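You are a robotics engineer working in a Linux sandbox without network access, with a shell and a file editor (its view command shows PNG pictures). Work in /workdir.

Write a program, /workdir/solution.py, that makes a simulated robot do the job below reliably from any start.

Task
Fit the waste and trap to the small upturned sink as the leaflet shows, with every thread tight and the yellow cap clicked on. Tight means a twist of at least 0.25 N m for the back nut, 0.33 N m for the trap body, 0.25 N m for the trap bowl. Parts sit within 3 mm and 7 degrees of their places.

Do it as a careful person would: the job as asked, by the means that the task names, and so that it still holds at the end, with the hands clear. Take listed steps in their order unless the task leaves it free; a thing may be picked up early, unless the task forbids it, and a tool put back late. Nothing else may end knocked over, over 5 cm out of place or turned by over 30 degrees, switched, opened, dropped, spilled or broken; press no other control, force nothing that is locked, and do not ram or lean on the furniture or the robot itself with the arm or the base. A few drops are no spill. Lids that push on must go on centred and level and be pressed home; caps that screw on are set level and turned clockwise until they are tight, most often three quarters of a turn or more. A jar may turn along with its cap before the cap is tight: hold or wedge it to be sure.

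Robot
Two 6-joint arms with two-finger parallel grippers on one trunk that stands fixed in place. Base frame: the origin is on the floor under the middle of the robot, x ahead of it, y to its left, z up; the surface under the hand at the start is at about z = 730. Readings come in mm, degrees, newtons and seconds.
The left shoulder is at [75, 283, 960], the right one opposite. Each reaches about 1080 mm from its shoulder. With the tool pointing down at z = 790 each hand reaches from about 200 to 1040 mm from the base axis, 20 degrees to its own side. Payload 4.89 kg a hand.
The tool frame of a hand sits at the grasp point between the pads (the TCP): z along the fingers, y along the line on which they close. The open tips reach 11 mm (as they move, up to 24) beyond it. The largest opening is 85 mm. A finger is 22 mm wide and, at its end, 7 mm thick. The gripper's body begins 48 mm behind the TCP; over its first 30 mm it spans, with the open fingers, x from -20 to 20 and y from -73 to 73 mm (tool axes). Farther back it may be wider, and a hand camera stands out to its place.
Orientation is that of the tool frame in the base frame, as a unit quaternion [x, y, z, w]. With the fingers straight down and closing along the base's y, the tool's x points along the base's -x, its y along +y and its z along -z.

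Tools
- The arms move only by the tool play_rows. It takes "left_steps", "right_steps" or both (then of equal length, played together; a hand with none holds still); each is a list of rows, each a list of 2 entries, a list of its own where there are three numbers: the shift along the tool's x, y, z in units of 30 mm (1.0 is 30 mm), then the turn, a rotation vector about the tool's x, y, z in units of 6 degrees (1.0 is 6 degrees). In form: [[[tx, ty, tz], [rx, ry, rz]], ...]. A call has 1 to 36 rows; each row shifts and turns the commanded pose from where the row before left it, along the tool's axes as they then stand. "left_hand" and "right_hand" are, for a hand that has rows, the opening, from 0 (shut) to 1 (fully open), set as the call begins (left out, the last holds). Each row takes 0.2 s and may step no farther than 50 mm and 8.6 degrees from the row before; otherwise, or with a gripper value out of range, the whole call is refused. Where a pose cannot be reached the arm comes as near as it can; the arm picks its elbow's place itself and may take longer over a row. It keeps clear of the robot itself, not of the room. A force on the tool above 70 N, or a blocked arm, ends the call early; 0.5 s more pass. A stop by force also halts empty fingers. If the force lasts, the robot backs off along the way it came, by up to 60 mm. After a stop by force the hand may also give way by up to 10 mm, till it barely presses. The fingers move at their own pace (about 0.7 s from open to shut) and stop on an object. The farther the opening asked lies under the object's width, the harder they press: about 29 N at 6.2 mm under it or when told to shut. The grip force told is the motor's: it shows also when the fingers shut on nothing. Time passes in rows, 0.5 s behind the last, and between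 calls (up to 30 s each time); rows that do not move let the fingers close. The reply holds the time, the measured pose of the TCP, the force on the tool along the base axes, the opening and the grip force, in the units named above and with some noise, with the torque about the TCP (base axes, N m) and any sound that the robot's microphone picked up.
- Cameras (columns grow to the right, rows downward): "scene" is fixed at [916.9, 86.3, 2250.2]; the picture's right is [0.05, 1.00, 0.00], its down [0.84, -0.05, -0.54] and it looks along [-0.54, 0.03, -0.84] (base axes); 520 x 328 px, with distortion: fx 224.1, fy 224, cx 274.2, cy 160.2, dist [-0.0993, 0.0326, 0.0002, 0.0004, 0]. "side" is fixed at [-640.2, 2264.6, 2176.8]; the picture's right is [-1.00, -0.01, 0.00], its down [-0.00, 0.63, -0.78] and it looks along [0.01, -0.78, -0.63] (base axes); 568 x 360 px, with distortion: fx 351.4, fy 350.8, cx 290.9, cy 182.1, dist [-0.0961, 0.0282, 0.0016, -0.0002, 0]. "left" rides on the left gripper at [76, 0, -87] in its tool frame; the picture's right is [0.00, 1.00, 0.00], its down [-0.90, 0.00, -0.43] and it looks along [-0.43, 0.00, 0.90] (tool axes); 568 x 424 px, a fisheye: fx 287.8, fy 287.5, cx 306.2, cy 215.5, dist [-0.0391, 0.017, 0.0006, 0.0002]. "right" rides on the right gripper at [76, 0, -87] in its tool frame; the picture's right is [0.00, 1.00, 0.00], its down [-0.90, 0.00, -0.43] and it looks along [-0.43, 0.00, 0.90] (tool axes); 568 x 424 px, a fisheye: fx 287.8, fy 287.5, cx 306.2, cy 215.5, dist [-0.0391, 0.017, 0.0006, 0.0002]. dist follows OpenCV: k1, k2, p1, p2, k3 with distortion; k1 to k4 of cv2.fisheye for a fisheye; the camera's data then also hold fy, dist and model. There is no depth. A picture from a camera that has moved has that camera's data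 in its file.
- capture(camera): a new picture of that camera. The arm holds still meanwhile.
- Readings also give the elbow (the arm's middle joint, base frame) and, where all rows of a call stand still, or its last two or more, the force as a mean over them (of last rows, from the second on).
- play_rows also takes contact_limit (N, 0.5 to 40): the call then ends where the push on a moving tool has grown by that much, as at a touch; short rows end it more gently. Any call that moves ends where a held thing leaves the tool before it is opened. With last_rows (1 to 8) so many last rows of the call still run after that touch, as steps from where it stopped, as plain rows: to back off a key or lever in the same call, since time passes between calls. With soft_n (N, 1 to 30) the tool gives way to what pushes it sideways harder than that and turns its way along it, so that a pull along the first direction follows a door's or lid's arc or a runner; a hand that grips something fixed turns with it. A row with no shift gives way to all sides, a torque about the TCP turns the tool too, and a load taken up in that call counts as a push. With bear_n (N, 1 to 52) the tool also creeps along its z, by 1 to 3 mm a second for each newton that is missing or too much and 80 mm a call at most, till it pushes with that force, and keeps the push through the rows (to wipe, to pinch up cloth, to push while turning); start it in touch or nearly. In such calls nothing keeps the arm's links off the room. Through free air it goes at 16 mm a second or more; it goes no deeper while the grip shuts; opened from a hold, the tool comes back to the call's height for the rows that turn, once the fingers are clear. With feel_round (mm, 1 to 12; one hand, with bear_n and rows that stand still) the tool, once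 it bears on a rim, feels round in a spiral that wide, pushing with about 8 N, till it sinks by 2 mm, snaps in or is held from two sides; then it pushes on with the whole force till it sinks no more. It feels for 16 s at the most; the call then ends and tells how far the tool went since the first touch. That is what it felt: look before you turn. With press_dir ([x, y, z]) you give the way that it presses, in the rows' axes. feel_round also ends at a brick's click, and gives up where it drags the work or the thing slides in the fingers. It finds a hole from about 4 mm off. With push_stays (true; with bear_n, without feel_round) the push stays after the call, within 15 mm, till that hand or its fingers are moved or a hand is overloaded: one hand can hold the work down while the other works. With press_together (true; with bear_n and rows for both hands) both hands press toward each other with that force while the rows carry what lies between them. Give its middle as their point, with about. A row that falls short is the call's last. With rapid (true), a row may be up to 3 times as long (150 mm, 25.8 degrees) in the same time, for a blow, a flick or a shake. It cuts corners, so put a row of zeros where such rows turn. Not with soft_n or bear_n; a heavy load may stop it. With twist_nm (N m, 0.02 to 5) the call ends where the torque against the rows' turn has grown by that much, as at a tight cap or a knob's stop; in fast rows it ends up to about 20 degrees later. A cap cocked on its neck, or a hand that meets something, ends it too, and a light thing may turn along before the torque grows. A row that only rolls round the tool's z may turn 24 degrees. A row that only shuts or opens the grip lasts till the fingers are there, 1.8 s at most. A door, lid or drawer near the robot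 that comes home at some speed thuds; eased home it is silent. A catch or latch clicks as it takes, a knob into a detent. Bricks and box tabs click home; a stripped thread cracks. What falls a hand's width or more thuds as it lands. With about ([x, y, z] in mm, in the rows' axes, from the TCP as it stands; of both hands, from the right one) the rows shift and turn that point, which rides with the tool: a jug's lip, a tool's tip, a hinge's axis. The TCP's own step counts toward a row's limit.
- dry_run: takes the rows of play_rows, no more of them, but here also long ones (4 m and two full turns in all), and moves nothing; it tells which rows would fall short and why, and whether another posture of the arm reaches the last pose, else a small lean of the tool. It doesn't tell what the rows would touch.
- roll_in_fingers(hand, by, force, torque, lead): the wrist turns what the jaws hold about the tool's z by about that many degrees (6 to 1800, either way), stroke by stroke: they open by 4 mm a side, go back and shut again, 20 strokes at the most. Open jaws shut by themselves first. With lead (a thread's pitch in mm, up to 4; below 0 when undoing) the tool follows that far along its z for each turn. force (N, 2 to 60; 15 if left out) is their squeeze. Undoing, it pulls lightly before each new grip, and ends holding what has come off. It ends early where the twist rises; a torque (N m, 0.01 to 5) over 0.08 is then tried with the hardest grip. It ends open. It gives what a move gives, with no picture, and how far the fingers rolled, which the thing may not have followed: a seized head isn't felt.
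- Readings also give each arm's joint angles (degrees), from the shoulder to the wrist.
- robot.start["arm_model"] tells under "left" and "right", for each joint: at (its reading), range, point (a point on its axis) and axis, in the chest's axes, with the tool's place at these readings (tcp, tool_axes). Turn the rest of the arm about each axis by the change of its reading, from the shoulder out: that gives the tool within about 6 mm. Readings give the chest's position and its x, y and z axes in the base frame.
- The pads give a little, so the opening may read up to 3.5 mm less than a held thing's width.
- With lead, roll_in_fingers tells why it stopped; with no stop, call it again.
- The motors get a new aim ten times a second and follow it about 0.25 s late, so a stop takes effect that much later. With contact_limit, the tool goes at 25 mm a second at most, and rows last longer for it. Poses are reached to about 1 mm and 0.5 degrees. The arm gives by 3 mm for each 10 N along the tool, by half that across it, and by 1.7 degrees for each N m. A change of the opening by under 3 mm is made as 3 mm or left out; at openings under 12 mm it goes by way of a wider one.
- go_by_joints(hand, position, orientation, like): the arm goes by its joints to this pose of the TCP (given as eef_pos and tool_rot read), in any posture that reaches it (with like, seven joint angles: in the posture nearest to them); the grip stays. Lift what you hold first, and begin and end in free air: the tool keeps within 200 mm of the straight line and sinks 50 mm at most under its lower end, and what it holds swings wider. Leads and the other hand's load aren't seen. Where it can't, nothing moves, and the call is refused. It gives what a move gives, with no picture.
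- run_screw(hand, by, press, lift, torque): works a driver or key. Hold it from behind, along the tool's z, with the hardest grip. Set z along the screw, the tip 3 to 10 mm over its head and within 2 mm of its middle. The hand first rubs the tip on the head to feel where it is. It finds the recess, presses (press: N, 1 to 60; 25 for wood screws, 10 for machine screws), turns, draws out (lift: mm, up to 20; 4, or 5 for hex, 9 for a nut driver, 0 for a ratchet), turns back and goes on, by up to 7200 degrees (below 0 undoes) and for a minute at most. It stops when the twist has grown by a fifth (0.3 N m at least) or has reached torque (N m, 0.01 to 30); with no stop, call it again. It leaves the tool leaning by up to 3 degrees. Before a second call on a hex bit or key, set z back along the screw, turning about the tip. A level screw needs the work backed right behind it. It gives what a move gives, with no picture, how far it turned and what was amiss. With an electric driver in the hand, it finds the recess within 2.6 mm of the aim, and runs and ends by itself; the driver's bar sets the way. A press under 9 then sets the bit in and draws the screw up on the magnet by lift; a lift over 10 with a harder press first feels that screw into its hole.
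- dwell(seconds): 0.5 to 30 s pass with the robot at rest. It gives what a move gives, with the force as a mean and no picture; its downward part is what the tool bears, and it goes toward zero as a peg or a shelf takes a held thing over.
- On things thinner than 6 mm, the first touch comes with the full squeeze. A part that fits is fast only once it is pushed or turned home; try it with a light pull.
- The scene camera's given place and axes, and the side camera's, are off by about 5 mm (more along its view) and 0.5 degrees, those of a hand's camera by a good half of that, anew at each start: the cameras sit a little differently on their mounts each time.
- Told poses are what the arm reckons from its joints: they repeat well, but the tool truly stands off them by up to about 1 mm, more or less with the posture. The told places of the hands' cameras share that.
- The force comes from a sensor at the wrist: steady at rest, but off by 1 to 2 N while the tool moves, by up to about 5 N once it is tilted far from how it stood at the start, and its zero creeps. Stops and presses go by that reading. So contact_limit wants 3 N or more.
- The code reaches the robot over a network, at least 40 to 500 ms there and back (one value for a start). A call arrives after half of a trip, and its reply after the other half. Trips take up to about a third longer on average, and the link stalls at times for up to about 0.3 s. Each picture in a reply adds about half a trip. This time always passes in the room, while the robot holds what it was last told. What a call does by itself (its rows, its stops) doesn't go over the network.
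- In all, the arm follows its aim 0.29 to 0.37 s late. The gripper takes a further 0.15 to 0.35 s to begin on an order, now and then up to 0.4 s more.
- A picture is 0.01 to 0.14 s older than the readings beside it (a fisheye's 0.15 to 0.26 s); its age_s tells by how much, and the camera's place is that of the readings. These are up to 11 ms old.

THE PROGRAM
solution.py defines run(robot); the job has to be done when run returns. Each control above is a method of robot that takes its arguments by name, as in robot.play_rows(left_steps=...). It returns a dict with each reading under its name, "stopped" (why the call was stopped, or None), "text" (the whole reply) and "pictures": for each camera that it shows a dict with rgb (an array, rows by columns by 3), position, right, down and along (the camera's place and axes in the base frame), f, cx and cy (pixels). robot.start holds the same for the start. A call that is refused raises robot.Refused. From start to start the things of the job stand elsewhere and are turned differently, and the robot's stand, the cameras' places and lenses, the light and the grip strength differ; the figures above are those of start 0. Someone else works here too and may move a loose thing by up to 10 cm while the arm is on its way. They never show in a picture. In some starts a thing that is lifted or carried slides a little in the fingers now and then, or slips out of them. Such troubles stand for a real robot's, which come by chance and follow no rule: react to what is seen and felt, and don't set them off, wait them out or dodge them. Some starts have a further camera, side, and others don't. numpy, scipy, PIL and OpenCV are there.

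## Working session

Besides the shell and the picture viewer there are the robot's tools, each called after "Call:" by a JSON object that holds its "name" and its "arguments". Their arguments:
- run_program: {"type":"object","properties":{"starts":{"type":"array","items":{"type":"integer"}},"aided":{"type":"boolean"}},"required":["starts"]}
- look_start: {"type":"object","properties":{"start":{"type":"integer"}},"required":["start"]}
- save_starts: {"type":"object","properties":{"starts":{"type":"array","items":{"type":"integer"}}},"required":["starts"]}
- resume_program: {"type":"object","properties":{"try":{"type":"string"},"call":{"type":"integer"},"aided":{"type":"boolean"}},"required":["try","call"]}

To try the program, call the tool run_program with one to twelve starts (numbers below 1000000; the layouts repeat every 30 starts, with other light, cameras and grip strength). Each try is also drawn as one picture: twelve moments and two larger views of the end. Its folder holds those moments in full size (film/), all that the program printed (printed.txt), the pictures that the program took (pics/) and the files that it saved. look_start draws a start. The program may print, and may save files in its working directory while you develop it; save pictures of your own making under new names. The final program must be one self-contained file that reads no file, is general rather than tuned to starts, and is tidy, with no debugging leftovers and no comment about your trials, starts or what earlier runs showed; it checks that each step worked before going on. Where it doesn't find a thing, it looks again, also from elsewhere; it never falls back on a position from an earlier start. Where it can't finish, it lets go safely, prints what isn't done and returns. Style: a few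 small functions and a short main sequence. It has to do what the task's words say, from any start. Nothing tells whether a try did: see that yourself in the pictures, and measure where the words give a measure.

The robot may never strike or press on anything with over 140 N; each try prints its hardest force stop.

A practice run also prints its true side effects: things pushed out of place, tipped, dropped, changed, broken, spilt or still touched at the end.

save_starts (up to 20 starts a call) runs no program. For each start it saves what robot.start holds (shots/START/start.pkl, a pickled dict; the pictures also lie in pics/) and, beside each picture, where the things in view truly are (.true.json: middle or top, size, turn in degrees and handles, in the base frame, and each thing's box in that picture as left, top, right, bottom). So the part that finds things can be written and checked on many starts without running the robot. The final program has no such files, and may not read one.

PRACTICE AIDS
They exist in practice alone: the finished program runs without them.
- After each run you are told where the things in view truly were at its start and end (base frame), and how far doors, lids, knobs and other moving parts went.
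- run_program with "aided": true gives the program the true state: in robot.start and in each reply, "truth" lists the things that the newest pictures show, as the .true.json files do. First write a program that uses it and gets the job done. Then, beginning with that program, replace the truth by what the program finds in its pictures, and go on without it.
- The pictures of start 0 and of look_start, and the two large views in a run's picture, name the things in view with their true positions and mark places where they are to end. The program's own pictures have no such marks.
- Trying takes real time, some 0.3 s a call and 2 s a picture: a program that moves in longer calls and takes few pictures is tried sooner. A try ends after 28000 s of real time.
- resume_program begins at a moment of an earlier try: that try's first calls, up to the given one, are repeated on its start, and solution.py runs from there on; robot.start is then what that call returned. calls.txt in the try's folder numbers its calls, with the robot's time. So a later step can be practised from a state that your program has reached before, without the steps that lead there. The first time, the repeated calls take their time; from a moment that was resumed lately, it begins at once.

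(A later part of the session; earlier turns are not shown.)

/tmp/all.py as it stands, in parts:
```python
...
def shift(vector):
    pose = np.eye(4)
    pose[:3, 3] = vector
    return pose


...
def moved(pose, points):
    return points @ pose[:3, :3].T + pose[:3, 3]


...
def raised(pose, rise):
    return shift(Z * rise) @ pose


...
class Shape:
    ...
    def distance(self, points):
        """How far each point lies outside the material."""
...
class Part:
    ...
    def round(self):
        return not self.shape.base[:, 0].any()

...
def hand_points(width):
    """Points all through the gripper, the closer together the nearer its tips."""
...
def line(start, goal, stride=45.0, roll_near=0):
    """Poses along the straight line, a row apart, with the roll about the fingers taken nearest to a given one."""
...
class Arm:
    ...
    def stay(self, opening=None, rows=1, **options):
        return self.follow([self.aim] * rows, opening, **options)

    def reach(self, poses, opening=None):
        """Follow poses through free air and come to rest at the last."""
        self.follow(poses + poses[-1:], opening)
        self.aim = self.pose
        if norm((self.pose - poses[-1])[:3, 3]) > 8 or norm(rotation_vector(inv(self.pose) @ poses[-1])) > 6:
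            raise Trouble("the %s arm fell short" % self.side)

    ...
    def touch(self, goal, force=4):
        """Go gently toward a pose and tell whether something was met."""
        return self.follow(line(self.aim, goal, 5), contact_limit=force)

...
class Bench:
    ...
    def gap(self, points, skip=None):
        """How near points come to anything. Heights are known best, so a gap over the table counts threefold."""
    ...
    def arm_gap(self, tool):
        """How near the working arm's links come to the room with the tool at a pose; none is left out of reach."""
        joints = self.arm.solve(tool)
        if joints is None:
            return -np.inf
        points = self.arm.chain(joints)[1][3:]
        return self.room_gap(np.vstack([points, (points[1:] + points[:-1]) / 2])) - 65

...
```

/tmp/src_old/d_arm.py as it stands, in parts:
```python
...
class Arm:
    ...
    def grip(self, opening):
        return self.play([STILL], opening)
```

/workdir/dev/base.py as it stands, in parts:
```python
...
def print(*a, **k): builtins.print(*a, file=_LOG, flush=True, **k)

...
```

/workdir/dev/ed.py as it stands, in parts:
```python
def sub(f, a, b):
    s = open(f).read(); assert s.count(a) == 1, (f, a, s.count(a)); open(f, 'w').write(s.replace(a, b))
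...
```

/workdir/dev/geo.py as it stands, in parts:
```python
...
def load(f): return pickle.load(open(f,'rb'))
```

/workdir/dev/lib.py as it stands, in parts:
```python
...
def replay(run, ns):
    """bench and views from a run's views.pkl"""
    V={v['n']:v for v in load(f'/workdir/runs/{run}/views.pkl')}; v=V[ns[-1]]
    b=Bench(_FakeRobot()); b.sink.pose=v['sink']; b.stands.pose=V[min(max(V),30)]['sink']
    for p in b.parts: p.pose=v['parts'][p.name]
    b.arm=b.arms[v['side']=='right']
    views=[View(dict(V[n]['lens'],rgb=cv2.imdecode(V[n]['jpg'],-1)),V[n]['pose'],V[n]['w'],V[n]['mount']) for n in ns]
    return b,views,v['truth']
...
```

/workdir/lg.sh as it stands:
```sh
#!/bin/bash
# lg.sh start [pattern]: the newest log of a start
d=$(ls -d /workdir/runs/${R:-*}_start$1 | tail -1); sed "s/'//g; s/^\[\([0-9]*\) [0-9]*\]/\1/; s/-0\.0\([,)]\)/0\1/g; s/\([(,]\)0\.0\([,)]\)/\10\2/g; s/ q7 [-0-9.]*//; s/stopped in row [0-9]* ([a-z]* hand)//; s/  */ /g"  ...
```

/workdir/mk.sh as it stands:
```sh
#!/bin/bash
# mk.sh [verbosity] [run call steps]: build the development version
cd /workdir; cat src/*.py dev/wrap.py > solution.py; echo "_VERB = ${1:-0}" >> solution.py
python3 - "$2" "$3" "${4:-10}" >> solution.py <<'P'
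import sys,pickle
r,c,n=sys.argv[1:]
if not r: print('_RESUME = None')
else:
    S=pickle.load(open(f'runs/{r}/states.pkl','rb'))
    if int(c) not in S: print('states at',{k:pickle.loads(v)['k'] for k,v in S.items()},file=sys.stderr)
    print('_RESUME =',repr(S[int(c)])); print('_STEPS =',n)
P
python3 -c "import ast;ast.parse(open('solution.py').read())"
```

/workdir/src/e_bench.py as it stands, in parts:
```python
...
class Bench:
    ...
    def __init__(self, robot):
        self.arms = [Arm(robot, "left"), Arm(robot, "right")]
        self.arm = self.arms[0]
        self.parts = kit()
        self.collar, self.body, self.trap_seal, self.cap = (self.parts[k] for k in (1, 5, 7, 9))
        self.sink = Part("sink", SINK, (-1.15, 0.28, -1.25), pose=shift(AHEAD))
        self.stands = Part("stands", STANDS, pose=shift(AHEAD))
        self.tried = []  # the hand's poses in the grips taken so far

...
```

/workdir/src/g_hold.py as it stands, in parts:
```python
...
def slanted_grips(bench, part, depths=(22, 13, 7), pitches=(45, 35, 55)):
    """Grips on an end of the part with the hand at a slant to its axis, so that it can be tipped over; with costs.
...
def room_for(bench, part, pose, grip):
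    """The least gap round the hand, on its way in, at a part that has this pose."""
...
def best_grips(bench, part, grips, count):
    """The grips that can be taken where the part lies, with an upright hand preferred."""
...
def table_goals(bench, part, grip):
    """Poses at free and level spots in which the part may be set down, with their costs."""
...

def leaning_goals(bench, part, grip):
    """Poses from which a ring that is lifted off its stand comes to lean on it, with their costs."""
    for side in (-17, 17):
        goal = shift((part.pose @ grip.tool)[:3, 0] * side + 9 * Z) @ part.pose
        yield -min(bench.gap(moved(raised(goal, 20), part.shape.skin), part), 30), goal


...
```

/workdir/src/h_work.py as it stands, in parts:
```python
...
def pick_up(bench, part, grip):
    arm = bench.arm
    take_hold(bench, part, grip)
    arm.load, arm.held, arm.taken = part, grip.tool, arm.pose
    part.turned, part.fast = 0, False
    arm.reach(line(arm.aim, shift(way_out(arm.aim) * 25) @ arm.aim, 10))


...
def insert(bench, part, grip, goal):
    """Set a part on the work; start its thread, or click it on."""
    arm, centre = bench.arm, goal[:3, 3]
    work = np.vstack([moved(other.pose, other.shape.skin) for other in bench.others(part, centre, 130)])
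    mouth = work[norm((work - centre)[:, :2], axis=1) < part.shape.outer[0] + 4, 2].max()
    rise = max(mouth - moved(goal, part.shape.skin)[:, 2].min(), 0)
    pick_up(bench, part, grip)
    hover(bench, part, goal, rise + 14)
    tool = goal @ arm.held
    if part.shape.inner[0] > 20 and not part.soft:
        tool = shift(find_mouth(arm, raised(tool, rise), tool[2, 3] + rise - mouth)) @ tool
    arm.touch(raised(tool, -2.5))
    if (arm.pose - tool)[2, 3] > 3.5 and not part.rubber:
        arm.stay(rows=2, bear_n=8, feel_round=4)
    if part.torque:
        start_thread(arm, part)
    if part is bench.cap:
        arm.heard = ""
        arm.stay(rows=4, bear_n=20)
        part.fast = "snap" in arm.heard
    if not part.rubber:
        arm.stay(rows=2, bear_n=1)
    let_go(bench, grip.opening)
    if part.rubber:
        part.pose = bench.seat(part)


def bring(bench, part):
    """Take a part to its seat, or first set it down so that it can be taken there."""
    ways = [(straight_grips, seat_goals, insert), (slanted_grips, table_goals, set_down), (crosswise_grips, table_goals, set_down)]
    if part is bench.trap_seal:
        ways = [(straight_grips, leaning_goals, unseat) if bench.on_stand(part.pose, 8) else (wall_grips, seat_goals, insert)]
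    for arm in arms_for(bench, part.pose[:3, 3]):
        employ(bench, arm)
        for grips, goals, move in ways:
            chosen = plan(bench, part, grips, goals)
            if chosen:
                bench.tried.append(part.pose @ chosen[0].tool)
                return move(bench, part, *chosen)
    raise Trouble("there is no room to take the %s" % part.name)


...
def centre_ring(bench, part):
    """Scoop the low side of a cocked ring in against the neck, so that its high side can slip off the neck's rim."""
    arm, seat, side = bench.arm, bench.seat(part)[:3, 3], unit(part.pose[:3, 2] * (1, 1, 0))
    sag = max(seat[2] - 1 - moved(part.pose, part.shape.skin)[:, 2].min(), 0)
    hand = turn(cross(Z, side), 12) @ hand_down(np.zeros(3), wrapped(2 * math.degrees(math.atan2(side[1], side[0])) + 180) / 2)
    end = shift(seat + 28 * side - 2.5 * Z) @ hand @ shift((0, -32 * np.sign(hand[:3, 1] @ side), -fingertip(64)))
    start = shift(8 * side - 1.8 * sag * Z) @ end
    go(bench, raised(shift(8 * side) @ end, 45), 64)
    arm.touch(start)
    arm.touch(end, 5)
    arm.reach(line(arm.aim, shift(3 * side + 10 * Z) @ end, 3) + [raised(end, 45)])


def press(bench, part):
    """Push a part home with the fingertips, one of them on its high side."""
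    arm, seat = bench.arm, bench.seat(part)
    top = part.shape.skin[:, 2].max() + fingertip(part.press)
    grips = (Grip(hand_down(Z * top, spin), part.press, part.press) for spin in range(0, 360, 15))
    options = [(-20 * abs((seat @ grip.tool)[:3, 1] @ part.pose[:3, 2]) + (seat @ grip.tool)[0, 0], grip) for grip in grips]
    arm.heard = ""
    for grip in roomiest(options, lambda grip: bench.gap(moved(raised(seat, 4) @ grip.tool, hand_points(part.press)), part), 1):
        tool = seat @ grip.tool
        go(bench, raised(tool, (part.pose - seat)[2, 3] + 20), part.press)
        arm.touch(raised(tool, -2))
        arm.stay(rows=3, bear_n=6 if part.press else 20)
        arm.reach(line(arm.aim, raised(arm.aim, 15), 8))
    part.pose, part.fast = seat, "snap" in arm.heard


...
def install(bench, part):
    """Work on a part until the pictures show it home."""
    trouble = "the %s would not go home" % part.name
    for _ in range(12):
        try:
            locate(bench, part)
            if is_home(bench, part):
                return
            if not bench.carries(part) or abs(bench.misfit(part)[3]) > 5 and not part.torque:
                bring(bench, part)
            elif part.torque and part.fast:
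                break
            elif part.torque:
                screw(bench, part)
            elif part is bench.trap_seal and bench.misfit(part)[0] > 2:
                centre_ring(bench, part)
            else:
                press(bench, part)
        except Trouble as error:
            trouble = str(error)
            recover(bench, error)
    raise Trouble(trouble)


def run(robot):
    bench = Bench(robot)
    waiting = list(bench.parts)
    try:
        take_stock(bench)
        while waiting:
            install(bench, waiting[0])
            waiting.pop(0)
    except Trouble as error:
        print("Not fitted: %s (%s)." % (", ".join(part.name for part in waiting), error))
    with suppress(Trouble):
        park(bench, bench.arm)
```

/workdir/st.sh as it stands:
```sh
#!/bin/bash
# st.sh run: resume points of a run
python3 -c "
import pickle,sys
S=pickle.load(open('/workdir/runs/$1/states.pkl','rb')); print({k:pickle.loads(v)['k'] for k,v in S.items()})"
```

```bash
cd /workdir; cat dev/wrap.py | head -80; R=044 ./lg.sh 24 | wc -l; R=044 ./lg.sh 9 | tail -22
```

```text
# ======== development logging (not part of the final program)
import time as _time, pickle as _pickle, traceback as _tb
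_LOG = open('log.txt', 'w'); _T0 = _time.time(); _S = dict(truth={}, t=0, n=0, views=[], calls=0)
_NAME = {'lower washer': 'rubber washer', 'upper washer': 'rubber washer', 'yellow cap': 'blanking cap', 'sink': 'small upturned sink'}
_OFF = {'overflow collar': 15.5, 'trap body': -2.7}
def _log(*a): print('[%d %.0f]' % (_S['calls'], _time.time() - _T0), *a, file=_LOG, flush=True)
def _f(v, d=1): return '(' + ','.join('%.*f' % (d, x) for x in np.ravel(v)) + ')'
def _note(reply):
    if isinstance(reply, dict):
        got = {}
        for t in reply.get('truth') or []: got.setdefault(t['name'], []).append(t)
        _S['truth'].update(got)
def _cmp(part, pose=None):
    pose = part.pose if pose is None else pose
    if pose is None: return 'NONE'
    name = _NAME.get(part.name, part.name); c = moved(pose, X * _OFF.get(name, 0))
    s = '%s t%.0f' % (_f(pose[:3, 3] - _S['bench'].origin), tilt_of(pose)) + ('' if part.round else ' y%.0f' % heading(pose))
    T = _S['truth'].get(name)
    if T:
        t = min(T, key=lambda t: norm(c - t['centre'])); e = c - t['centre']
        s += ' err%s tt%d' % (_f(e), t['tilt']) + ('' if part.round else ' ty%.0f' % t['yaw'])
    return s
class _Robot:
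    def __init__(s, r): s.r = r; s.start = r.start; s.Refused = r.Refused; _note(r.start)
    def play_rows(s, **k):
        rep = s.r.play_rows(**k); _S['calls'] += 1; _note(rep); _S['last'] = rep
        side = 'left' if 'left_steps' in k else 'right'
        opt = {a: b for a, b in k.items() if not a.endswith('_steps') and not a.endswith('_hand')}
        heard = [l for l in rep['text'].splitlines() if 'heard' in l]
        if _VERB > 2 and len(k[side + '_steps']) < 3 or _VERB and opt or heard or 'feel_round' in k or (rep['stopped'] and 'asked' not in rep['stopped']):
            _log('      ', opt, len(k[side + '_steps']), _f(np.array(rep[side + '_eef_pos']) - _S['bench'].origin - _S['bench'].arm.bias), 'F', _f(rep[side + '_ft_force']), 'Tz', rep[side + '_ft_torque'][2], 'w', rep[side + '_grip_width'], 'q7', rep[side + '_joint angles'][6], (rep['stopped'] or '')[:200 if 'feel_round' in k else 40], heard or '')
        return rep
    def capture(s, **k):
        rep = s.r.capture(**k); _S['calls'] += 1; _note(rep); return rep
def _hook(name, before=None, after=None):
    f = globals()[name]
    def g(*a, **k):
        if before: before(*a, **k)
        try: r = f(*a, **k)
        except Trouble as e:
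            if not getattr(e, 'seen', 0): e.seen = 1; _log('!! TROUBLE in', name, e)
            raise
        if after: after(r, *a, **k)
        return r
    globals()[name] = g
_look = Arm.look
def _look2(arm):
    v = _look(arm); _S['n'] += 1; v.n = _S['n']
    b = _S['bench']
    _S['views'].append(dict(n=v.n, call=_S['calls'], lens={k: x for k, x in v.lens.items() if k != 'rgb'}, jpg=cv2.imencode('.png', v.lens['rgb'])[1], pose=arm.pose, w=arm.width, mount=arm.mount, side=arm.side,
        sink=b.sink.pose, parts={p.name: p.pose for p in b.parts}, truth=dict(_S['truth'])))
    return v
Arm.look = _look2
_init = Bench.__init__
def _init2(b, r): _S['bench'] = b; _init(b, r)
Bench.__init__ = _init2
_hook('polish', after=lambda r, *a: _S.update(score=r[0]))
_hook('search', after=lambda r, part, views, spots, *a: len(spots) > 1 and _log('  survey', part.name, 'v%d' % views[0].n, '%.2f %s' % (r[0][0], _cmp(part, r[0][1])) if r else 'none'))
_hook('examine', before=lambda *a: _S.update(score=0), after=lambda r, b, p: _log('examine', p.name, 'v%d' % _S['n'], '%.2f' % _S['score'], _cmp(p), 'mis' + _f(b.misfit(p)) if r and b.carries(p) else ''))
_hook('calibrate', after=lambda r, sh, pose, views: _log('cal', len(views), 'start', _f((pose - r[1])[:3, 3]), _f(r[1][:3, 3]), 'mount', _f(r[0][:3, 3]), 'grade %.2f' % grade(_S['bench'].sink, r[1], views), [t['centre'] for t in _S['truth'].get('small upturned sink', [])]))
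def _plan(r, b, p, grips, goals):
    if r is None: _log('  plan', goals.__name__, 'none'); return
    g, goal = r; t = p.pose @ g.tool; u = goal @ g.tool
    _log('  plan', goals.__name__, 'open %.0f room %.1f tilt %.0f yaw %.0f -> %s tilt %.0f yaw %.0f room %.1f' % (g.opening, room_for(b, p, p.pose, g), 180 - tilt_of(t), heading(t @ DOWN), _f(goal[:3, 3] - b.origin, 0), 180 - tilt_of(u), heading(u @ DOWN), room_for(b, p, raised(goal, 4), g)))
_hook('plan', after=_plan)
_hook('take_hold', after=lambda r, b, p, g, **k: _VERB and _log('  hold w', b.arm.width, _f(g.tool[:3, 3]), _f(g.tool[:3, 2], 2)))
_hook('pick_up', after=lambda r, b, p, g: _log('  picked w', b.arm.width, _cmp(p)))
def _hv(r, b, p, goal, rise):
    d = inv(b.arm.held) @ _S['was']; _log('  in hand v%d w' % _S['n'], b.arm.width, 'slid', _f((inv(b.arm.held) - inv(_S['was']))[:3, 3]), _f(rotation_vector(d)), _cmp(p))
_hook('hover', before=lambda b, *a: _S.update(was=b.arm.held), after=_hv)
_hook('find_mouth', after=lambda r, arm, *a: _log('  mouth', _f(r[:2])))
def _lg(b, o):
    a = b.arm
    if a.load: _log('  letting go', _cmp(a.load), 'w', a.width)
_hook('let_go', before=_lg)
_hook('start_thread', before=lambda a, p: _S.update(c0=_S['calls']), after=lambda r, a, p: (_log('  thread took after', _S['calls'] - _S['c0'], 'calls'), _S.update(tq=[(45, 0)])))
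_hook('centre_ring', after=lambda r, b, p: _log('  centred', 'tube', _cmp(b.parts[6])))
_hook('unseat', after=lambda r, b, p, *a: _log('  unseated', _cmp(p)))
152
745 examine yellow cap v173 0.64 (2.0,54.2,48.0) t0 err(0.1,0.2,0.1) tt0 mis(0.7,0,0.0,0)
749 pressed False (2.2,53.5,48.0) t0 err(0.3,-0.5,0.1) tt0
755 work moved (0,0.2) err (0.3,1.0) sinkyaw -92 collar -88.9 true -94
755 work moved (0,0) err (0.3,0.9) sinkyaw -92 collar -89.0 true -94
755 examine yellow cap v176 0.65 (2.0,54.3,48.0) t0 err(0.1,0.3,0.1) tt0 mis(0.7,0,0.0,0)
759 SHORT right from q (32,15,0,100,115,90,37) at q (32,15,0,100,114,90,37) (472,-12,969) goal (472,-12,978) rot (-0,-0,0) qgoal [ 31.38761425 13.93656028 0. 99.0435039 1
 90.03155994 36.65829393] 2 time_s: 1643.6 chest axes: [[1.0, 0.0, 0.0], [0.0, 1.0, 0.0], [0.0, 0.0, 1.0]]
759 !! TROUBLE in press the right arm fell short
767 work moved (0.1,0.3) err (0.3,1.2) sinkyaw -92 collar -88.8 true -94
767 work moved (0,0.1) err (0.3,1.3) sinkyaw -92 collar -88.7 true -94
767 examine yellow cap v179 0.64 (2.1,54.4,48.0) t0 err(0.2,0.4,0.1) tt0 mis(0.4,0,0.0,0)
771 SHORT right from q (32,15,0,100,116,90,37) at q (32,15,0,100,115,90,37) (472,-11,969) goal (472,-11,978) rot (-0,0,0) qgoal [ 31.47073035 13.90776897 0. 99.16783333 1
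 90.06444862 36.51225573] 2 time_s: 1671.7 chest axes: [[1.0, 0.0, 0.0], [0.0, 1.0, 0.0], [0.0, 0.0, 1.0]]
771 !! TROUBLE in press the right arm fell short
779 work moved (-0.2,-0.3) err (0.2,1.0) sinkyaw -92 collar -88.1 true -94
779 work moved (0,-0.1) err (0.2,0.8) sinkyaw -92 collar -88.0 true -94
779 examine yellow cap v182 0.65 (2.0,54.2,48.0) t0 err(0.1,0.2,0.1) tt0 mis(0.7,0,0.0,0)
783 SHORT right from q (32,15,0,100,115,90,37) at q (32,15,0,99,114,90,37) (473,-12,969) goal (472,-11,978) rot (-0,-0,0) qgoal [ 31.44168206 14.04922406 0. 98.88085771 1
 90.12671062 36.71222473] 2 time_s: 1699.4 chest axes: [[1.0, 0.0, 0.0], [0.0, 1.0, 0.0], [0.0, 0.0, 1.0]]
783 !! TROUBLE in press the right arm fell short
785 !! TROUBLE in install the right arm fell short
786 END robot time 1705.4
```

```bash
cd /workdir; sed -n '81,$p' dev/wrap.py; R=044 ./lg.sh 9 | grep -v 'work moved' | grep -n . | sed -n '/trap bowl/,$p' | tail -42 | head -26 | cut -c1-170
```

```text
_reach = Arm.reach
_wr = Arm.wrench
def _wr2(a):
    r = _wr(a); _S['wr'] = _S.get('wr', []) + [r]
    if len(_S['wr']) % 2 == 0: d = _S['wr'][-2] - r; _log('    bears', _f(d[0]), _f(d[1], 2))
    return r
Arm.wrench = _wr2
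def _reach2(a, poses, opening=None):
    q = a.joints
    try: _reach(a, poses, opening)
    except Trouble as e:
        if 'short' in str(e): _log('  SHORT', a.side, 'from q', _f(q, 0), 'at q', _f(a.joints, 0), _f(a.pose[:3, 3], 0), 'goal', _f(poses[-1][:3, 3], 0), 'rot', _f(rotation_vector(inv(a.pose) @ poses[-1]), 0), 'qgoal', a.solve(poses[-1]), len(poses), _S['last']['text'].splitlines()[0][:300], _S['last']['text'].splitlines()[-1][:300])
        raise
    if _VERB > 1 and len(poses) == 1: _log('        F', _f(a.force), 'T', _f(a.torque, 2), 'e', _f((a.pose - poses[-1])[:3, 3]))
Arm.reach = _reach2
_tw = Arm.twist
def _tw2(a, angle, *s, **k):
    r = _tw(a, angle, *s, **k); _S['tq'] = _S.get('tq', []) + [(angle, float(a.torque[2]))]; return r
Arm.twist = _tw2
_hook('insert', before=lambda *a: _S.update(tq=[]))
_hook('screw', after=lambda r, b, p: _log('  screwed', p.fast, 'total %.0f' % sum(a for a, t in _S['tq']), [t for a, t in _S['tq'][-7:]], 'Tz %.2f' % _S.get('peak', 0), _cmp(p)), before=lambda *a: _S.update(peak=0))
_hook('follow_work', before=lambda b, *a: _S.update(sk=b.sink.pose), after=lambda r, b, *a: _log('  work moved', _f((b.sink.pose - _S['sk'])[:2, 3]), 'err', _f((b.sink.pose[:3, 3] - _S['truth']['small upturned sink'][0]['centre'])[:2]) + ' sinkyaw %.0f' % _S['truth']['small upturned sink'][0]['yaw'] if _S['truth'] else '', 'collar %.1f' % heading(b.collar.pose) + (' true %.0f' % _S['truth']['overflow collar'][0]['yaw'] if _S['truth'] else '') if b.carries(b.collar) else ''))
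_hook('press', after=lambda r, b, p: _log('  pressed', p.fast, _cmp(p)))
_read = Arm.read
def _read2(arm, reply): _read(arm, reply); _S['peak'] = max(_S.get('peak', 0), arm.torque[2])
Arm.read = _read2
for _n in ('bring', 'locate', 'go', 'insert', 'take_stock'): _hook(_n)
_hook('install', after=lambda r, b, p: _log('== DONE', p.name))
_STATES = {}
def _snap(b, part):
    _STATES[_S['calls']] = _pickle.dumps(dict(model=_S['start'], sink=b.sink.pose, stands=b.stands.pose, arm=b.arms.index(b.arm), k=b.parts.index(part),
        arms=[(a.mount, a.bias) for a in b.arms], parts=[(p.pose, p.turned, p.fast) for p in b.parts], calls=_S['calls']))
_hook('locate', before=_snap)
_run = run
def _resume(robot):
    global take_stock, install
    st = _pickle.loads(_RESUME); still = [[[0, 0, 0], [0, 0, 0]]]
    r = _Robot(robot); _S['calls'] = st['calls'] + 1
    r.start = dict(robot.play_rows(left_steps=still, right_steps=still), **st['model']); _S['start'] = st['model']; _note(r.start)
    def take_stock(b):
        b.sink.pose, b.stands.pose, b.arm = st['sink'], st['stands'], b.arms[st['arm']]
        for a, (m, bias) in zip(b.arms, st['arms']): a.mount, a.bias = m, bias; a.read(r.start); a.aim = a.pose
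        for p, v in zip(b.parts, st['parts']): p.pose, p.turned, p.fast = v
    inst = install
    def install(b, p):
        if st['k'] <= b.parts.index(p) <= st['k'] + _STEPS - 1: inst(b, p)
    _run(r)
def run(robot):
    try:
        if _RESUME: _resume(robot)
        else:
            _S['start'] = {k: robot.start[k] for k in ('arm_model', 'chest position')}
            _run(_Robot(robot))
    except Exception: _log(_tb.format_exc())
    _log('END robot time', _S.get('last', {}).get('time_s'))
    _pickle.dump(_S['views'], open('views.pkl', 'wb')); _pickle.dump(_STATES, open('states.pkl', 'wb'))
137: 89.9994728 36.26491985] 2 time_s: 1424.9 chest axes: [[1.0, 0.0, 0.0], [0.0, 1.0, 0.0], [0.0, 0.0, 1.0]]
138:665 !! TROUBLE in press the right arm fell short
139:673 examine yellow cap v155 0.63 (1.8,54.2,48.0) t0 err(-0.1,0.2,0.1) tt0 mis(0.7,0,0.0,0)
140:677 SHORT right from q (31,15,0,100,116,90,36) at q (31,15,0,100,114,90,36) (472,-11,969) goal (472,-11,978) rot (-0,-0,-0) qgoal [ 31.40320199 14.02552939 0. 98.9788
141: 89.93571491 36.33070281] 2 time_s: 1452.7 chest axes: [[1.0, 0.0, 0.0], [0.0, 1.0, 0.0], [0.0, 0.0, 1.0]]
142:677 !! TROUBLE in press the right arm fell short
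143:685 examine yellow cap v158 0.64 (2.0,54.4,48.0) t0 err(0.1,0.3,0.1) tt0 mis(0.9,0,0.0,0)
144:689 SHORT right from q (31,15,0,100,116,90,36) at q (31,14,0,100,115,90,36) (472,-11,969) goal (472,-11,978) rot (-0,-0,-0) qgoal [ 31.33856437 13.93151071 0. 99.1177
145: 89.84051359 36.38090274] 2 time_s: 1480.3 chest axes: [[1.0, 0.0, 0.0], [0.0, 1.0, 0.0], [0.0, 0.0, 1.0]]
146:689 !! TROUBLE in press the right arm fell short
147:697 examine yellow cap v161 0.64 (2.1,54.2,48.0) t0 err(0.1,0.2,0.1) tt0 mis(0.8,0,0.0,0)
148:701 SHORT right from q (31,15,0,100,115,90,37) at q (31,15,0,99,114,90,37) (473,-12,970) goal (472,-12,978) rot (-0,-0,0) qgoal [ 31.3769366 13.95488775 0. 99.0199901
149: 90.03125974 36.53314689] 2 time_s: 1508.1 chest axes: [[1.0, 0.0, 0.0], [0.0, 1.0, 0.0], [0.0, 0.0, 1.0]]
150:701 !! TROUBLE in press the right arm fell short
151:709 examine yellow cap v164 0.65 (2.2,54.3,48.0) t0 err(0.3,0.3,0.1) tt0 mis(0.7,0,0.0,0)
152:713 SHORT right from q (32,15,0,100,115,90,37) at q (32,15,0,99,114,90,37) (473,-11,969) goal (472,-11,978) rot (-0,-0,0) qgoal [ 31.48505555 14.21960738 0. 98.589248
153: 90.18812428 36.7560236 ] 2 time_s: 1535.7 chest axes: [[1.0, 0.0, 0.0], [0.0, 1.0, 0.0], [0.0, 0.0, 1.0]]
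154:713 !! TROUBLE in press the right arm fell short
155:721 examine yellow cap v167 0.63 (1.9,54.3,48.0) t0 err(0,0.3,0.1) tt0 mis(0.6,0,0.0,0)
156:725 SHORT right from q (32,15,0,100,115,90,36) at q (32,15,0,100,114,90,36) (472,-11,969) goal (472,-11,978) rot (-0,-0,0) qgoal [ 31.47003421 13.98079414 0. 99.02923
157: 90.09544073 36.51155366] 2 time_s: 1563.8 chest axes: [[1.0, 0.0, 0.0], [0.0, 1.0, 0.0], [0.0, 0.0, 1.0]]
158:725 !! TROUBLE in press the right arm fell short
159:733 examine yellow cap v170 0.64 (2.2,54.4,48.0) t0 err(0.3,0.4,0.1) tt0 mis(0.8,0,0.0,0)
160:737 SHORT right from q (31,15,0,100,115,90,36) at q (31,15,0,100,114,90,36) (472,-11,969) goal (472,-11,978) rot (-0,-0,-0) qgoal [ 31.22905751 13.9542353 0. 99.03770
161: 89.61698191 36.15722369] 2 time_s: 1591.4 chest axes: [[1.0, 0.0, 0.0], [0.0, 1.0, 0.0], [0.0, 0.0, 1.0]]
162:737 !! TROUBLE in press the right arm fell short
```

```bash
cd /workdir; R=044 ./lg.sh 24 | grep -v 'work moved' | sed -n '/examine trap body/,$p' | head -50 | cut -c1-170
```

```text
272 examine trap body v77 0.63 (-25.5,-353.2,-119.4) t102 y29 err(-0.4,-0.2,1.8) tt102 ty8 
272 plan seat_goals none
272 plan table_goals none
272 plan table_goals open 58 room 1.5 tilt 13 yaw -79 -> (-10,-380,-125) tilt 0 yaw -90 room 3.0
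278 picked w 48.0 (-25.5,-353.3,-94.0) t102 y29 err(1.6,-1.3,2.3) tt102 ty9
281 in hand v79 w 48.0 slid (0.1,0,0.7) (0,-0.3,0.6) (-9.8,-380.2,-109.4) t90 y15 err(1.2,-0.8,1.9) tt90 ty1
282 letting go (-9.8,-380.6,-122.8) t90 y15 err(1.2,-1.2,1.5) tt90 ty2 w 48.0
290 examine trap body v82 0.61 (-13.3,-379.7,-122.4) t90 y19 err(-0.2,-0.4,1.8) tt90 ty2 
290 plan seat_goals none
290 plan table_goals none
290 plan table_goals open 58 room 3.0 tilt 2 yaw -89 -> (-10,-380,-125) tilt 0 yaw -90 room 3.0
296 picked w 48.0 (-14.6,-379.2,-97.7) t90 y19 err(0.5,0.1,2.5) tt90 ty0
299 in hand v84 w 48.0 slid (0.5,0,0.4) (0,0.1,0.9) (-10.3,-379.7,-109.6) t90 y15 err(0.7,0.7,1.7) tt90 ty0
300 letting go (-9.9,-379.9,-122.3) t90 y15 err(1.1,0.5,2.0) tt91 ty0 w 48.0
308 examine trap body v87 0.63 (-12.6,-380.6,-122.4) t91 y17 err(-0.5,-0.2,1.8) tt90 ty0 
308 plan seat_goals none
308 plan table_goals none
308 plan table_goals open 58 room 3.0 tilt 2 yaw 89 -> (-10,-380,-125) tilt 0 yaw 90 room 3.0
314 picked w 47.7 (-13.6,-381.0,-98.4) t90 y16 err(0.5,-0.5,0.8) tt90 ty-1
317 in hand v89 w 47.7 slid (0,0.0,-0.6) (0,-0.4,-0.7) (-9.8,-379.8,-109.8) t90 y15 err(1.2,-0.4,1.5) tt89 ty-1
318 letting go (-9.5,-380.1,-122.9) t90 y15 err(0.6,-0.7,1.4) tt90 ty-1 w 47.7
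326 examine trap body v92 0.61 (-12.0,-379.4,-122.7) t90 y15 err(0.1,0.1,1.5) tt90 ty-1 
326 plan seat_goals none
326 plan table_goals none
326 plan table_goals open 58 room 3.8 tilt 16 yaw 88 -> (-10,-380,-125) tilt 15 yaw 90 room 3.8
332 picked w 47.7 (-13.3,-378.3,-98.8) t90 y15 err(0.8,0.2,0.4) tt90 ty-2
335 in hand v94 w 47.7 slid (1.0,0,-0.3) (0,2.0,1.0) (-10.1,-380.4,-110.1) t90 y15 err(0.9,-1.0,1.2) tt92 ty0
336 letting go (-9.8,-379.7,-122.9) t90 y15 err(1.3,-1.3,0.5) tt92 ty0 w 47.7
344 examine trap body v97 0.62 (-12.2,-378.4,-122.6) t90 y18 err(-0.1,0,1.6) tt90 ty1 
344 plan seat_goals none
344 plan table_goals none
344 plan table_goals open 58 room 3.8 tilt 15 yaw -90 -> (-10,-380,-125) tilt 15 yaw -90 room 3.8
350 picked w 48.0 (-13.8,-378.5,-97.9) t90 y18 err(0.3,-1.2,2.3) tt90 ty-1
353 in hand v99 w 48.0 slid (0.8,0,-0.3) (0,-0.7,1.0) (-10.8,-380.1,-109.0) t90 y15 err(0.3,-0.7,3.4) tt91 ty0
354 letting go (-10.7,-379.9,-121.2) t90 y15 err(0.4,-0.5,2.1) tt92 ty0 w 48.0
362 examine trap body v102 0.62 (-12.6,-379.4,-122.7) t90 y17 err(-0.5,0,1.5) tt90 ty0 
362 plan seat_goals none
362 plan table_goals none
362 plan table_goals open 58 room 3.0 tilt 17 yaw 90 -> (-10,-380,-124) tilt 0 yaw 90 room 3.0
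368 picked w 47.4 (-19.3,-378.8,-99.3) t90 y17 err(0.8,0.6,1.9) tt90 ty0
371 in hand v104 w 47.4 slid (-0.1,0,0.6) (0,0.4,0.8) (-9.1,-380.8,-109.9) t90 y-1 err(0.8,0.6,1.1) tt90 ty1
372 letting go (-10.3,-379.6,-123.2) t90 y0 err(1.7,0.7,0.8) tt90 ty1 w 47.4
380 examine trap body v107 0.61 (-19.0,-379.4,-122.5) t90 y21 err(0.1,-0.1,1.7) tt90 ty4 
380 plan seat_goals none
380 plan table_goals none
380 plan table_goals open 58 room 3.0 tilt 17 yaw -87 -> (-10,-380,-124) tilt 0 yaw -90 room 3.0
386 picked w 47.4 (-26.7,-380.6,-98.6) t90 y21 err(0.5,-0.4,2.5) tt90 ty3
389 in hand v109 w 47.4 slid (0.5,0,0.7) (0,-0.4,-0.1) (-9.9,-380.3,-109.4) t90 y0 err(1.1,0.1,1.6) tt90 ty-1
390 letting go (-9.6,-380.4,-122.9) t90 y0 err(1.4,0,1.1) tt90 ty-1 w 47.4
398 examine trap body v112 0.60 (-17.5,-379.5,-122.7) t90 y20 err(-0.4,-0.2,1.5) tt90 ty3 
```

```bash
cd /workdir; R=044 ./lg.sh 9 | grep -v 'work moved' | sed -n '/DONE trap bowl/,$p' | head -20 | cut -c1-170; ls runs/044_start24 runs/044_start24/film; cat dev/last.py dev/t_plan.py; sed -n 1,30p dev/lib.py
```

```text
634 == DONE trap bowl
640 examine yellow cap v147 0.57 (52.0,-344.2,-143.0) t0 err(0.1,-0.2,0.1) tt0 
640 plan seat_goals open 36 room 7.0 tilt 0 yaw -75 -> (2,54,49) tilt 0 yaw 55 room 2.7
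646 picked w 21.6 (52.6,-344.2,-117.9) t0 err(-0.3,-0.2,0.2) tt0
649 in hand v149 w 21.6 slid (-0.6,0,-0.3) (0,-0.7,0) (2.2,53.8,75.0) t0 err(0.3,-1.2,1.1) tt1
651 {bear_n: 8, feel_round: 4} 2 (1.9,52.3,69.1) F (0.2,-0.4,1.0) Tz -0.05 w 21.6 : it sank and bears again, or is held from two sides; the commanded pose is now the meas
653 letting go (2.3,52.7,48.2) t1 err(0.4,-1.3,0.2) tt0 w 21.6
661 examine yellow cap v152 0.65 (1.8,54.1,48.0) t0 err(-0.2,0.1,0.1) tt0 mis(0.7,0,0.0,0)
665 SHORT right from q (32,15,0,100,116,90,36) at q (32,14,0,100,114,90,36) (472,-12,969) goal (472,-11,978) rot (-0,-0,-0) qgoal [ 31.45209378 13.87164062 0. 99.17148067
 89.9994728 36.26491985] 2 time_s: 1424.9 chest axes: [[1.0, 0.0, 0.0], [0.0, 1.0, 0.0], [0.0, 0.0, 1.0]]
665 !! TROUBLE in press the right arm fell short
673 examine yellow cap v155 0.63 (1.8,54.2,48.0) t0 err(-0.1,0.2,0.1) tt0 mis(0.7,0,0.0,0)
677 SHORT right from q (31,15,0,100,116,90,36) at q (31,15,0,100,114,90,36) (472,-11,969) goal (472,-11,978) rot (-0,-0,-0) qgoal [ 31.40320199 14.02552939 0. 98.97889766
 89.93571491 36.33070281] 2 time_s: 1452.7 chest axes: [[1.0, 0.0, 0.0], [0.0, 1.0, 0.0], [0.0, 0.0, 1.0]]
677 !! TROUBLE in press the right arm fell short
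685 examine yellow cap v158 0.64 (2.0,54.4,48.0) t0 err(0.1,0.3,0.1) tt0 mis(0.9,0,0.0,0)
689 SHORT right from q (31,15,0,100,116,90,36) at q (31,14,0,100,115,90,36) (472,-11,969) goal (472,-11,978) rot (-0,-0,-0) qgoal [ 31.33856437 13.93151071 0. 99.11778309
 89.84051359 36.38090274] 2 time_s: 1480.3 chest axes: [[1.0, 0.0, 0.0], [0.0, 1.0, 0.0], [0.0, 0.0, 1.0]]
689 !! TROUBLE in press the right arm fell short
697 examine yellow cap v161 0.64 (2.1,54.2,48.0) t0 err(0.1,0.2,0.1) tt0 mis(0.8,0,0.0,0)
runs/044_start24:
calls.txt
film
film.png
log.txt
pics
printed.txt
solution.py
states.pkl
views.pkl

runs/044_start24/film:
00_0s.png
01_30s.png
02_91s.png
03_119s.png
04_187s.png
05_235s.png
06_328s.png
07_416s.png
08_521s.png
09_660s.png
10_913s.png
11_1050s.png
# last.py start n [half]: crops round the TCP of the last n views
from lib import *
s,n=sys.argv[1],int(sys.argv[2]); half=float(sys.argv[3]) if len(sys.argv)>3 else 60
r=sorted(glob.glob(f'/workdir/runs/*_start{s}/views.pkl'))[-1].split('/')[-2]
N=[v['n'] for v in load(f'/workdir/runs/{r}/views.pkl')][-n:]
b,views,_=replay(r,N); ims=[crop(v,moved(v.hand,Z*15),[],half,260) for v in views]; ims+=[0*ims[0]]*(-len(ims)%4)
strip([ims[k:k+4] for k in range(0,len(ims),4)],'/workdir/last.png')
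from lib import *
for s in (3,9,26,7,1):
    r=sorted(glob.glob(f'/workdir/runs/*_start{s}/views.pkl'))[-1].split('/')[-2]
    V=load(f'/workdir/runs/{r}/views.pkl'); name='dip tube' if s!=1 else 'trap body'
    v=[v for v in V if v['parts'][name] is not None][0]; b,views,truth=replay(r,[v['n']]); b.stands.pose=b.sink.pose
    p=[p for p in b.parts if p.name==name][0]
    for o in b.parts[:b.parts.index(p)]: o.pose=b.seat(o)
    for arm in b.arms[::-1]:
      b.arm=arm
      for grips in (slanted_grips,crosswise_grips):
        t0=time.time(); c=plan(b,p,grips,table_goals)
        if c: g,goal=c; t=p.pose@g.tool; print(s,arm.side,grips.__name__,'room %.1f'%room_for(b,p,p.pose,g),t[:3,3]-b.origin,t[:3,2],'->',goal[:3,3]-b.origin,goal[:3,2],'%.1fs'%(time.time()-t0),arm.solve(t).round())
        else: print(s,arm.side,grips.__name__,'none','%.1fs'%(time.time()-t0))
import sys, pickle, glob, time
sys.path.insert(0,'/workdir/dev')
_src=''.join(open(f).read() for f in sorted(glob.glob('/workdir/src/*.py')))
open('/tmp/all.py','w').write(_src)
exec(compile(_src,'/tmp/all.py','exec'))
from geo import grid, save, bright, load
np.set_printoptions(precision=2,suppress=True,linewidth=200)
STARTS=[0,2,31,33,34,35,37,38,39,43,44,54,56,57]
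def mk(v,mount=np.eye(4)): return View(v['pic'],v['pose'],v['w'],mount)
def tr(d,name): return [t for t in d['truth'] if t['name']==name][0]
def crop(view,centre,items,half=45,size=300,raw=False):
    c=view.project(np.array(centre,float)); h=half*view.lens['f']/norm(centre-view.eye); k=size/(2*h)
    M=np.array([[k,0,size/2-k*c[0]],[0,k,size/2-k*c[1]]])
    im=np.clip(view.lens['rgb']/np.percentile(view.lens['rgb'],99)*255,0,255)*(0.6+0.4*view.free[...,None])
    im=cv2.warpAffine(im.astype(np.uint8),M,(size,size),flags=cv2.INTER_CUBIC)
    for shape,pose in items:
        for p in view.outline(shape,pose)[1]@M[:,:2].T+M[:,2]:
            cv2.circle(im,(int(p[0]*16),int(p[1]*16)),16,(255,0,255),-1,cv2.LINE_AA,4)
    return im
class _FakeRobot:
    def __init__(s): s.start=load(glob.glob('/workdir/shots/*/start.pkl')[0]); s.Refused=Exception
def replay(run, ns):
    """bench and views from a run's views.pkl"""
    V={v['n']:v for v in load(f'/workdir/runs/{run}/views.pkl')}; v=V[ns[-1]]
    b=Bench(_FakeRobot()); b.sink.pose=v['sink']; b.stands.pose=V[min(max(V),30)]['sink']
    for p in b.parts: p.pose=v['parts'][p.name]
    b.arm=b.arms[v['side']=='right']
    views=[View(dict(V[n]['lens'],rgb=cv2.imdecode(V[n]['jpg'],-1)),V[n]['pose'],V[n]['w'],V[n]['mount']) for n in ns]
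    return b,views,v['truth']
def strip(rows,name):
```

```bash
cd /workdir; grep -n 'feel_round' runs/044_start9/log.txt | tail -1 | cut -c150-420; cd dev; cat > t24.py <<'E'
from lib import *
b,views,truth=replay('044_start24',[80,81,82])
V=load('/workdir/runs/044_start24/views.pkl')
p=b.body; p.pose=[v for v in V if v['n']==83][0]['parts']['trap body']
print(b.origin, p.pose[:3,3]-b.origin, p.pose[:3,2], p.pose[:3,0])
for o in b.parts: print(o.name, None if o.pose is None else (o.pose[:3,3]-b.origin).round(), end='; ')
print()
for arm in b.arms[::-1]:
    b.arm=arm
    G=list(slanted_grips(b,p)); n=0
    for c,g in G:
        tool=p.pose@g.tool
        if tool[2,2]<-0.45 and abs(tool[2,1])<0.6 and abs(tool[2,1])<0.1:
            shut=p.shape.distance(moved(g.tool,hand_points(math.ceil(g.width)))).min()
            hand=moved(tool,hand_points(round(g.opening)))
            if n<18 and arm.side=='right': print('%.1f'%c,tool[:3,2],'open %.0f shut %.1f gap %.1f self %.1f arm %.0f'%(g.opening,shut,b.gap(hand,p),p.shape.distance(moved(inv(p.pose),hand)).min(),b.arm_gap(tool)))
            n+=1
    print(arm.side,n,len(best_grips(b,p,G,6)))
E
OMP_NUM_THREADS=1 python3 t24.py
```

```text
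nk and bears again, or is held from two sides; the commanded pose is now the measured one ['heard: snap']
[ 619.68 -115.61  882.01] [ -13.26 -379.74 -122.43] [ 0.02 -1.   -0.  ] [0.95 0.02 0.3 ]
lower washer [  1.  -1. -62.]; overflow collar [  3.  -0. -49.]; upper washer [  0.  -1. -35.]; back nut [  1.  -1. -25.]; tail seal [ 1. -1. -1.]; trap body [ -13. -380. -122.]; dip tube [ -69. -200. -107.]; trap seal [ 100. -185. -130.]; trap bowl [  21. -243. -120.]; yellow cap [-110. -341. -140.]; 
0.0 [ 0.02  0.71 -0.71] open 58 shut -2.7 gap 41.3 self -1.4 arm -68
0.0 [ 0.02  0.71 -0.71] open 53 shut -2.7 gap 40.7 self -1.2 arm -68
0.0 [ 0.02  0.71 -0.71] open 58 shut -2.7 gap 41.3 self -1.4 arm -69
0.0 [ 0.02  0.71 -0.71] open 53 shut -2.7 gap 40.7 self -1.2 arm -69
1.0 [ 0.01  0.82 -0.57] open 58 shut -3.0 gap 1.5 self -1.0 arm -100
1.0 [ 0.01  0.82 -0.57] open 53 shut -3.0 gap 1.5 self -1.1 arm -100
1.0 [ 0.01  0.82 -0.57] open 58 shut -3.0 gap 23.1 self -1.0 arm -100
1.0 [ 0.01  0.82 -0.57] open 53 shut -3.0 gap 23.1 self -1.1 arm -100
1.0 [ 0.02  0.57 -0.82] open 58 shut -3.0 gap 44.2 self -1.4 arm -36
1.0 [ 0.02  0.57 -0.82] open 53 shut -3.0 gap 41.9 self -1.4 arm -36
1.0 [ 0.02  0.57 -0.82] open 58 shut -3.0 gap 44.2 self -1.4 arm -36
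1.0 [ 0.02  0.57 -0.82] open 53 shut -3.0 gap 41.9 self -1.4 arm -36
1.8 [ 0.02  0.71 -0.71] open 58 shut 0.4 gap 32.3 self 3.5 arm -76
1.8 [ 0.02  0.71 -0.71] open 53 shut 0.4 gap 32.3 self 2.4 arm -76
1.8 [ 0.02  0.71 -0.71] open 58 shut 0.4 gap 32.3 self 3.5 arm -76
1.8 [ 0.02  0.71 -0.71] open 53 shut 0.4 gap 32.3 self 2.4 arm -76
2.8 [ 0.01  0.82 -0.57] open 58 shut 0.4 gap 1.5 self 3.9 arm -108
2.8 [ 0.01  0.82 -0.57] open 53 shut 0.4 gap 1.5 self 2.6 arm -108
right 36 0
left 36 0
```

```bash
cd /workdir/dev; cat ed.py | head -20; python3 - <<'E'
from ed import *
sub(G,'''def leaning_goals(''','''def handy_goals(bench, part, grip):
    """Those of the table goals at which there is room to go on with a slanted grip."""
    slants = [other for _, other in slanted_grips(bench, part, (13,), (45,))]
    for cost, goal in table_goals(bench, part, grip):
        if any((goal @ other.tool)[2, 2] < -0.69 and room_for(bench, part, goal, other) > 1 for other in slants):
            yield cost, goal


def leaning_goals(''')
sub(H,'(crosswise_grips, table_goals, set_down)','(crosswise_grips, handy_goals, set_down)')
sub(H,'''    part.turned, part.fast = 0, False
''','''    part.turned, part.fast, arm.heard = 0, False, ""
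''')
sub(H,'''        arm.heard = ""
        arm.stay(rows=4, bear_n=20)''','''        arm.stay(rows=4, bear_n=20)''')
sub(H,'''        arm.stay(rows=3, bear_n=6 if part.press else 20)
''','''        arm.stay(rows=3, bear_n=6 if part.press else 25)
        arm.stay(rows=2, bear_n=1)
''')
sub(H,'''    arm.touch(start)
    arm.touch(end, 5)
    arm.reach(line(arm.aim, shift(3 * side + 10 * Z) @ end, 3) + [raised(end, 45)])''','''    arm.touch(start, 6)
    arm.reach(line(arm.aim, end, 2) + [end] + line(end, shift(3 * side + 10 * Z) @ end, 3) + [raised(end, 45)])''')
sub(H,'for _ in range(12):\n        try:','for _ in range(16):\n        try:')
sub(H,'''    waiting = list(bench.parts)
''','''    waiting = bench.parts[:8] + [bench.tube] + bench.parts[8:]  # the loose tube is checked again before the bowl hides it
''')
sub(H,'''", ".join(part.name for part in waiting)''','''", ".join(dict.fromkeys(part.name for part in waiting))''')
sub(E,'self.collar, self.body, self.trap_seal, self.cap = (self.parts[k] for k in (1, 5, 7, 9))','self.collar, self.body, self.tube, self.trap_seal, self.cap = (self.parts[k] for k in (1, 5, 6, 7, 9))')
E
cd ..; for s in 2 9 27; do R=044 ./lg.sh $s 'examine (overflow|trap body).*mis|sinkyaw' | awk 'NR%9==4' | head -8; done; ./st.sh 044_start24;  ./st.sh 044_start13
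```

```text
def sub(f, a, b):
    s = open(f).read(); assert s.count(a) == 1, (f, a, s.count(a)); open(f, 'w').write(s.replace(a, b))
def cut(f, a, b, new):
    s = open(f).read(); i = s.index(a); j = s.index(b, i) if b else len(s); open(f, 'w').write(s[:i] + new + s[j:])
A, B, C, D, E, F, G, H = ('/workdir/src/%s.py' % n for n in 'a_pose b_shape c_view d_arm e_bench f_find g_hold h_work'.split())
W = '/workdir/dev/wrap.py'
130 work moved (0,0) err (0.1,0.2) sinkyaw -90 collar -87.7 true -88
278 work moved (0,0) err (-0.3,0.3) sinkyaw -90 collar -89.7 true -93
480 work moved (0,0.3) err (0.1,1.0) sinkyaw -91 collar -92.7 true -94
107 work moved (0,0) err (0.1,0) sinkyaw -90 
254 work moved (0.1,0.2) err (0.1,1.1) sinkyaw -90 collar -92.1 true -92
501 work moved (1.3,-0.3) err (0.1,1.1) sinkyaw -91 collar -92.0 true -93
661 work moved (-0.4,-0.3) err (0,0.8) sinkyaw -92 collar -90.4 true -94
709 work moved (0,0) err (0.3,0.9) sinkyaw -92 collar -88.0 true -94
767 work moved (0.1,0.3) err (0.3,1.2) sinkyaw -92 collar -88.8 true -94
120 work moved (0,0) err (0.4,1.2) sinkyaw -90 collar -87.9 true -88
249 work moved (0,0.1) err (0.6,1.0) sinkyaw -91 collar -90.7 true -91
534 work moved (0,0.1) err (0.4,2.5) sinkyaw -91 collar -90.8 true -91
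688 work moved (0,0.0) err (0.9,2.0) sinkyaw -92 collar -91.0 true -91
{66: 0, 100: 0, 106: 1, 129: 1, 135: 2, 157: 2, 163: 3, 188: 3, 235: 3, 242: 4, 259: 4, 265: 5, 284: 5, 302: 5, 320: 5, 338: 5, 356: 5, 374: 5, 392: 5, 410: 5, 428: 5, 446: 5, 464: 5}
{72: 0, 95: 0, 101: 1, 124: 1, 130: 2, 148: 2, 161: 2, 174: 2, 187: 2, 200: 2, 213: 2, 235: 2, 260: 2, 282: 2, 316: 2, 341: 2}
```

```bash
cd /workdir; ./mk.sh 0 044_start24 284 5
```

```text
(no output)
```

Call:
{"name": "resume_program", "arguments": {"try": "runs/044_start24", "call": 284, "aided": true}}

```text
start 24: the program ran to its end; ended at 1366 s after 345 calls; force stops 0; side effects: none; picture: runs/056_start24/film.png
truly, at the start (base frame, mm): rubber washer middle [520.0, 70.0, 751.0], turned -90.0 degrees; overflow collar middle [683.0, 83.0, 751.0], turned -18.0 degrees; rubber washer middle [520.0, 155.0, 751.0], turned -90.0 degrees; tail seal middle [768.0, 84.0, 745.0], turned -17.0 degrees; dip tube middle [551.0, -315.0, 775.0], turned -159.0 degrees; trap seal middle [720.0, -300.0, 751.0], turned -90.0 degrees; back nut middle [671.0, 235.0, 737.0], turned -20.0 degrees; trap body middle [592.0, -469.0, 760.0], turned 8.0 degrees; trap bowl middle [640.0, -358.0, 764.0], turned -160.0 degrees; blanking cap middle [510.0, -456.0, 741.0], turned 174.0 degrees; small upturned sink middle [620.0, -115.0, 811.0], turned -90.0 degrees; wooden parts board middle [620.0, -115.0, 742.0], turned -90.0 degrees
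truly, at the end (base frame, mm): rubber washer middle [623.0, -117.0, 847.0], turned -65.0 degrees; overflow collar middle [624.0, -132.0, 834.0], turned -92.0 degrees; rubber washer middle [624.0, -116.0, 820.0], turned -75.0 degrees; tail seal middle [623.0, -117.0, 880.0], turned -17.0 degrees; dip tube middle [624.0, -116.0, 925.0], turned -159.0 degrees; trap seal middle [623.0, -109.0, 933.0], turned -113.0 degrees; back nut middle [624.0, -117.0, 857.0], turned 165.0 degrees; trap body middle [624.0, -113.0, 903.0], turned -94.0 degrees; trap bowl middle [640.0, -358.0, 764.0], turned -160.0 degrees; blanking cap middle [565.0, -483.0, 741.0], turned -7.0 degrees
Not fitted: trap seal, dip tube, trap bowl, yellow cap (there is no room to take the trap seal).
```

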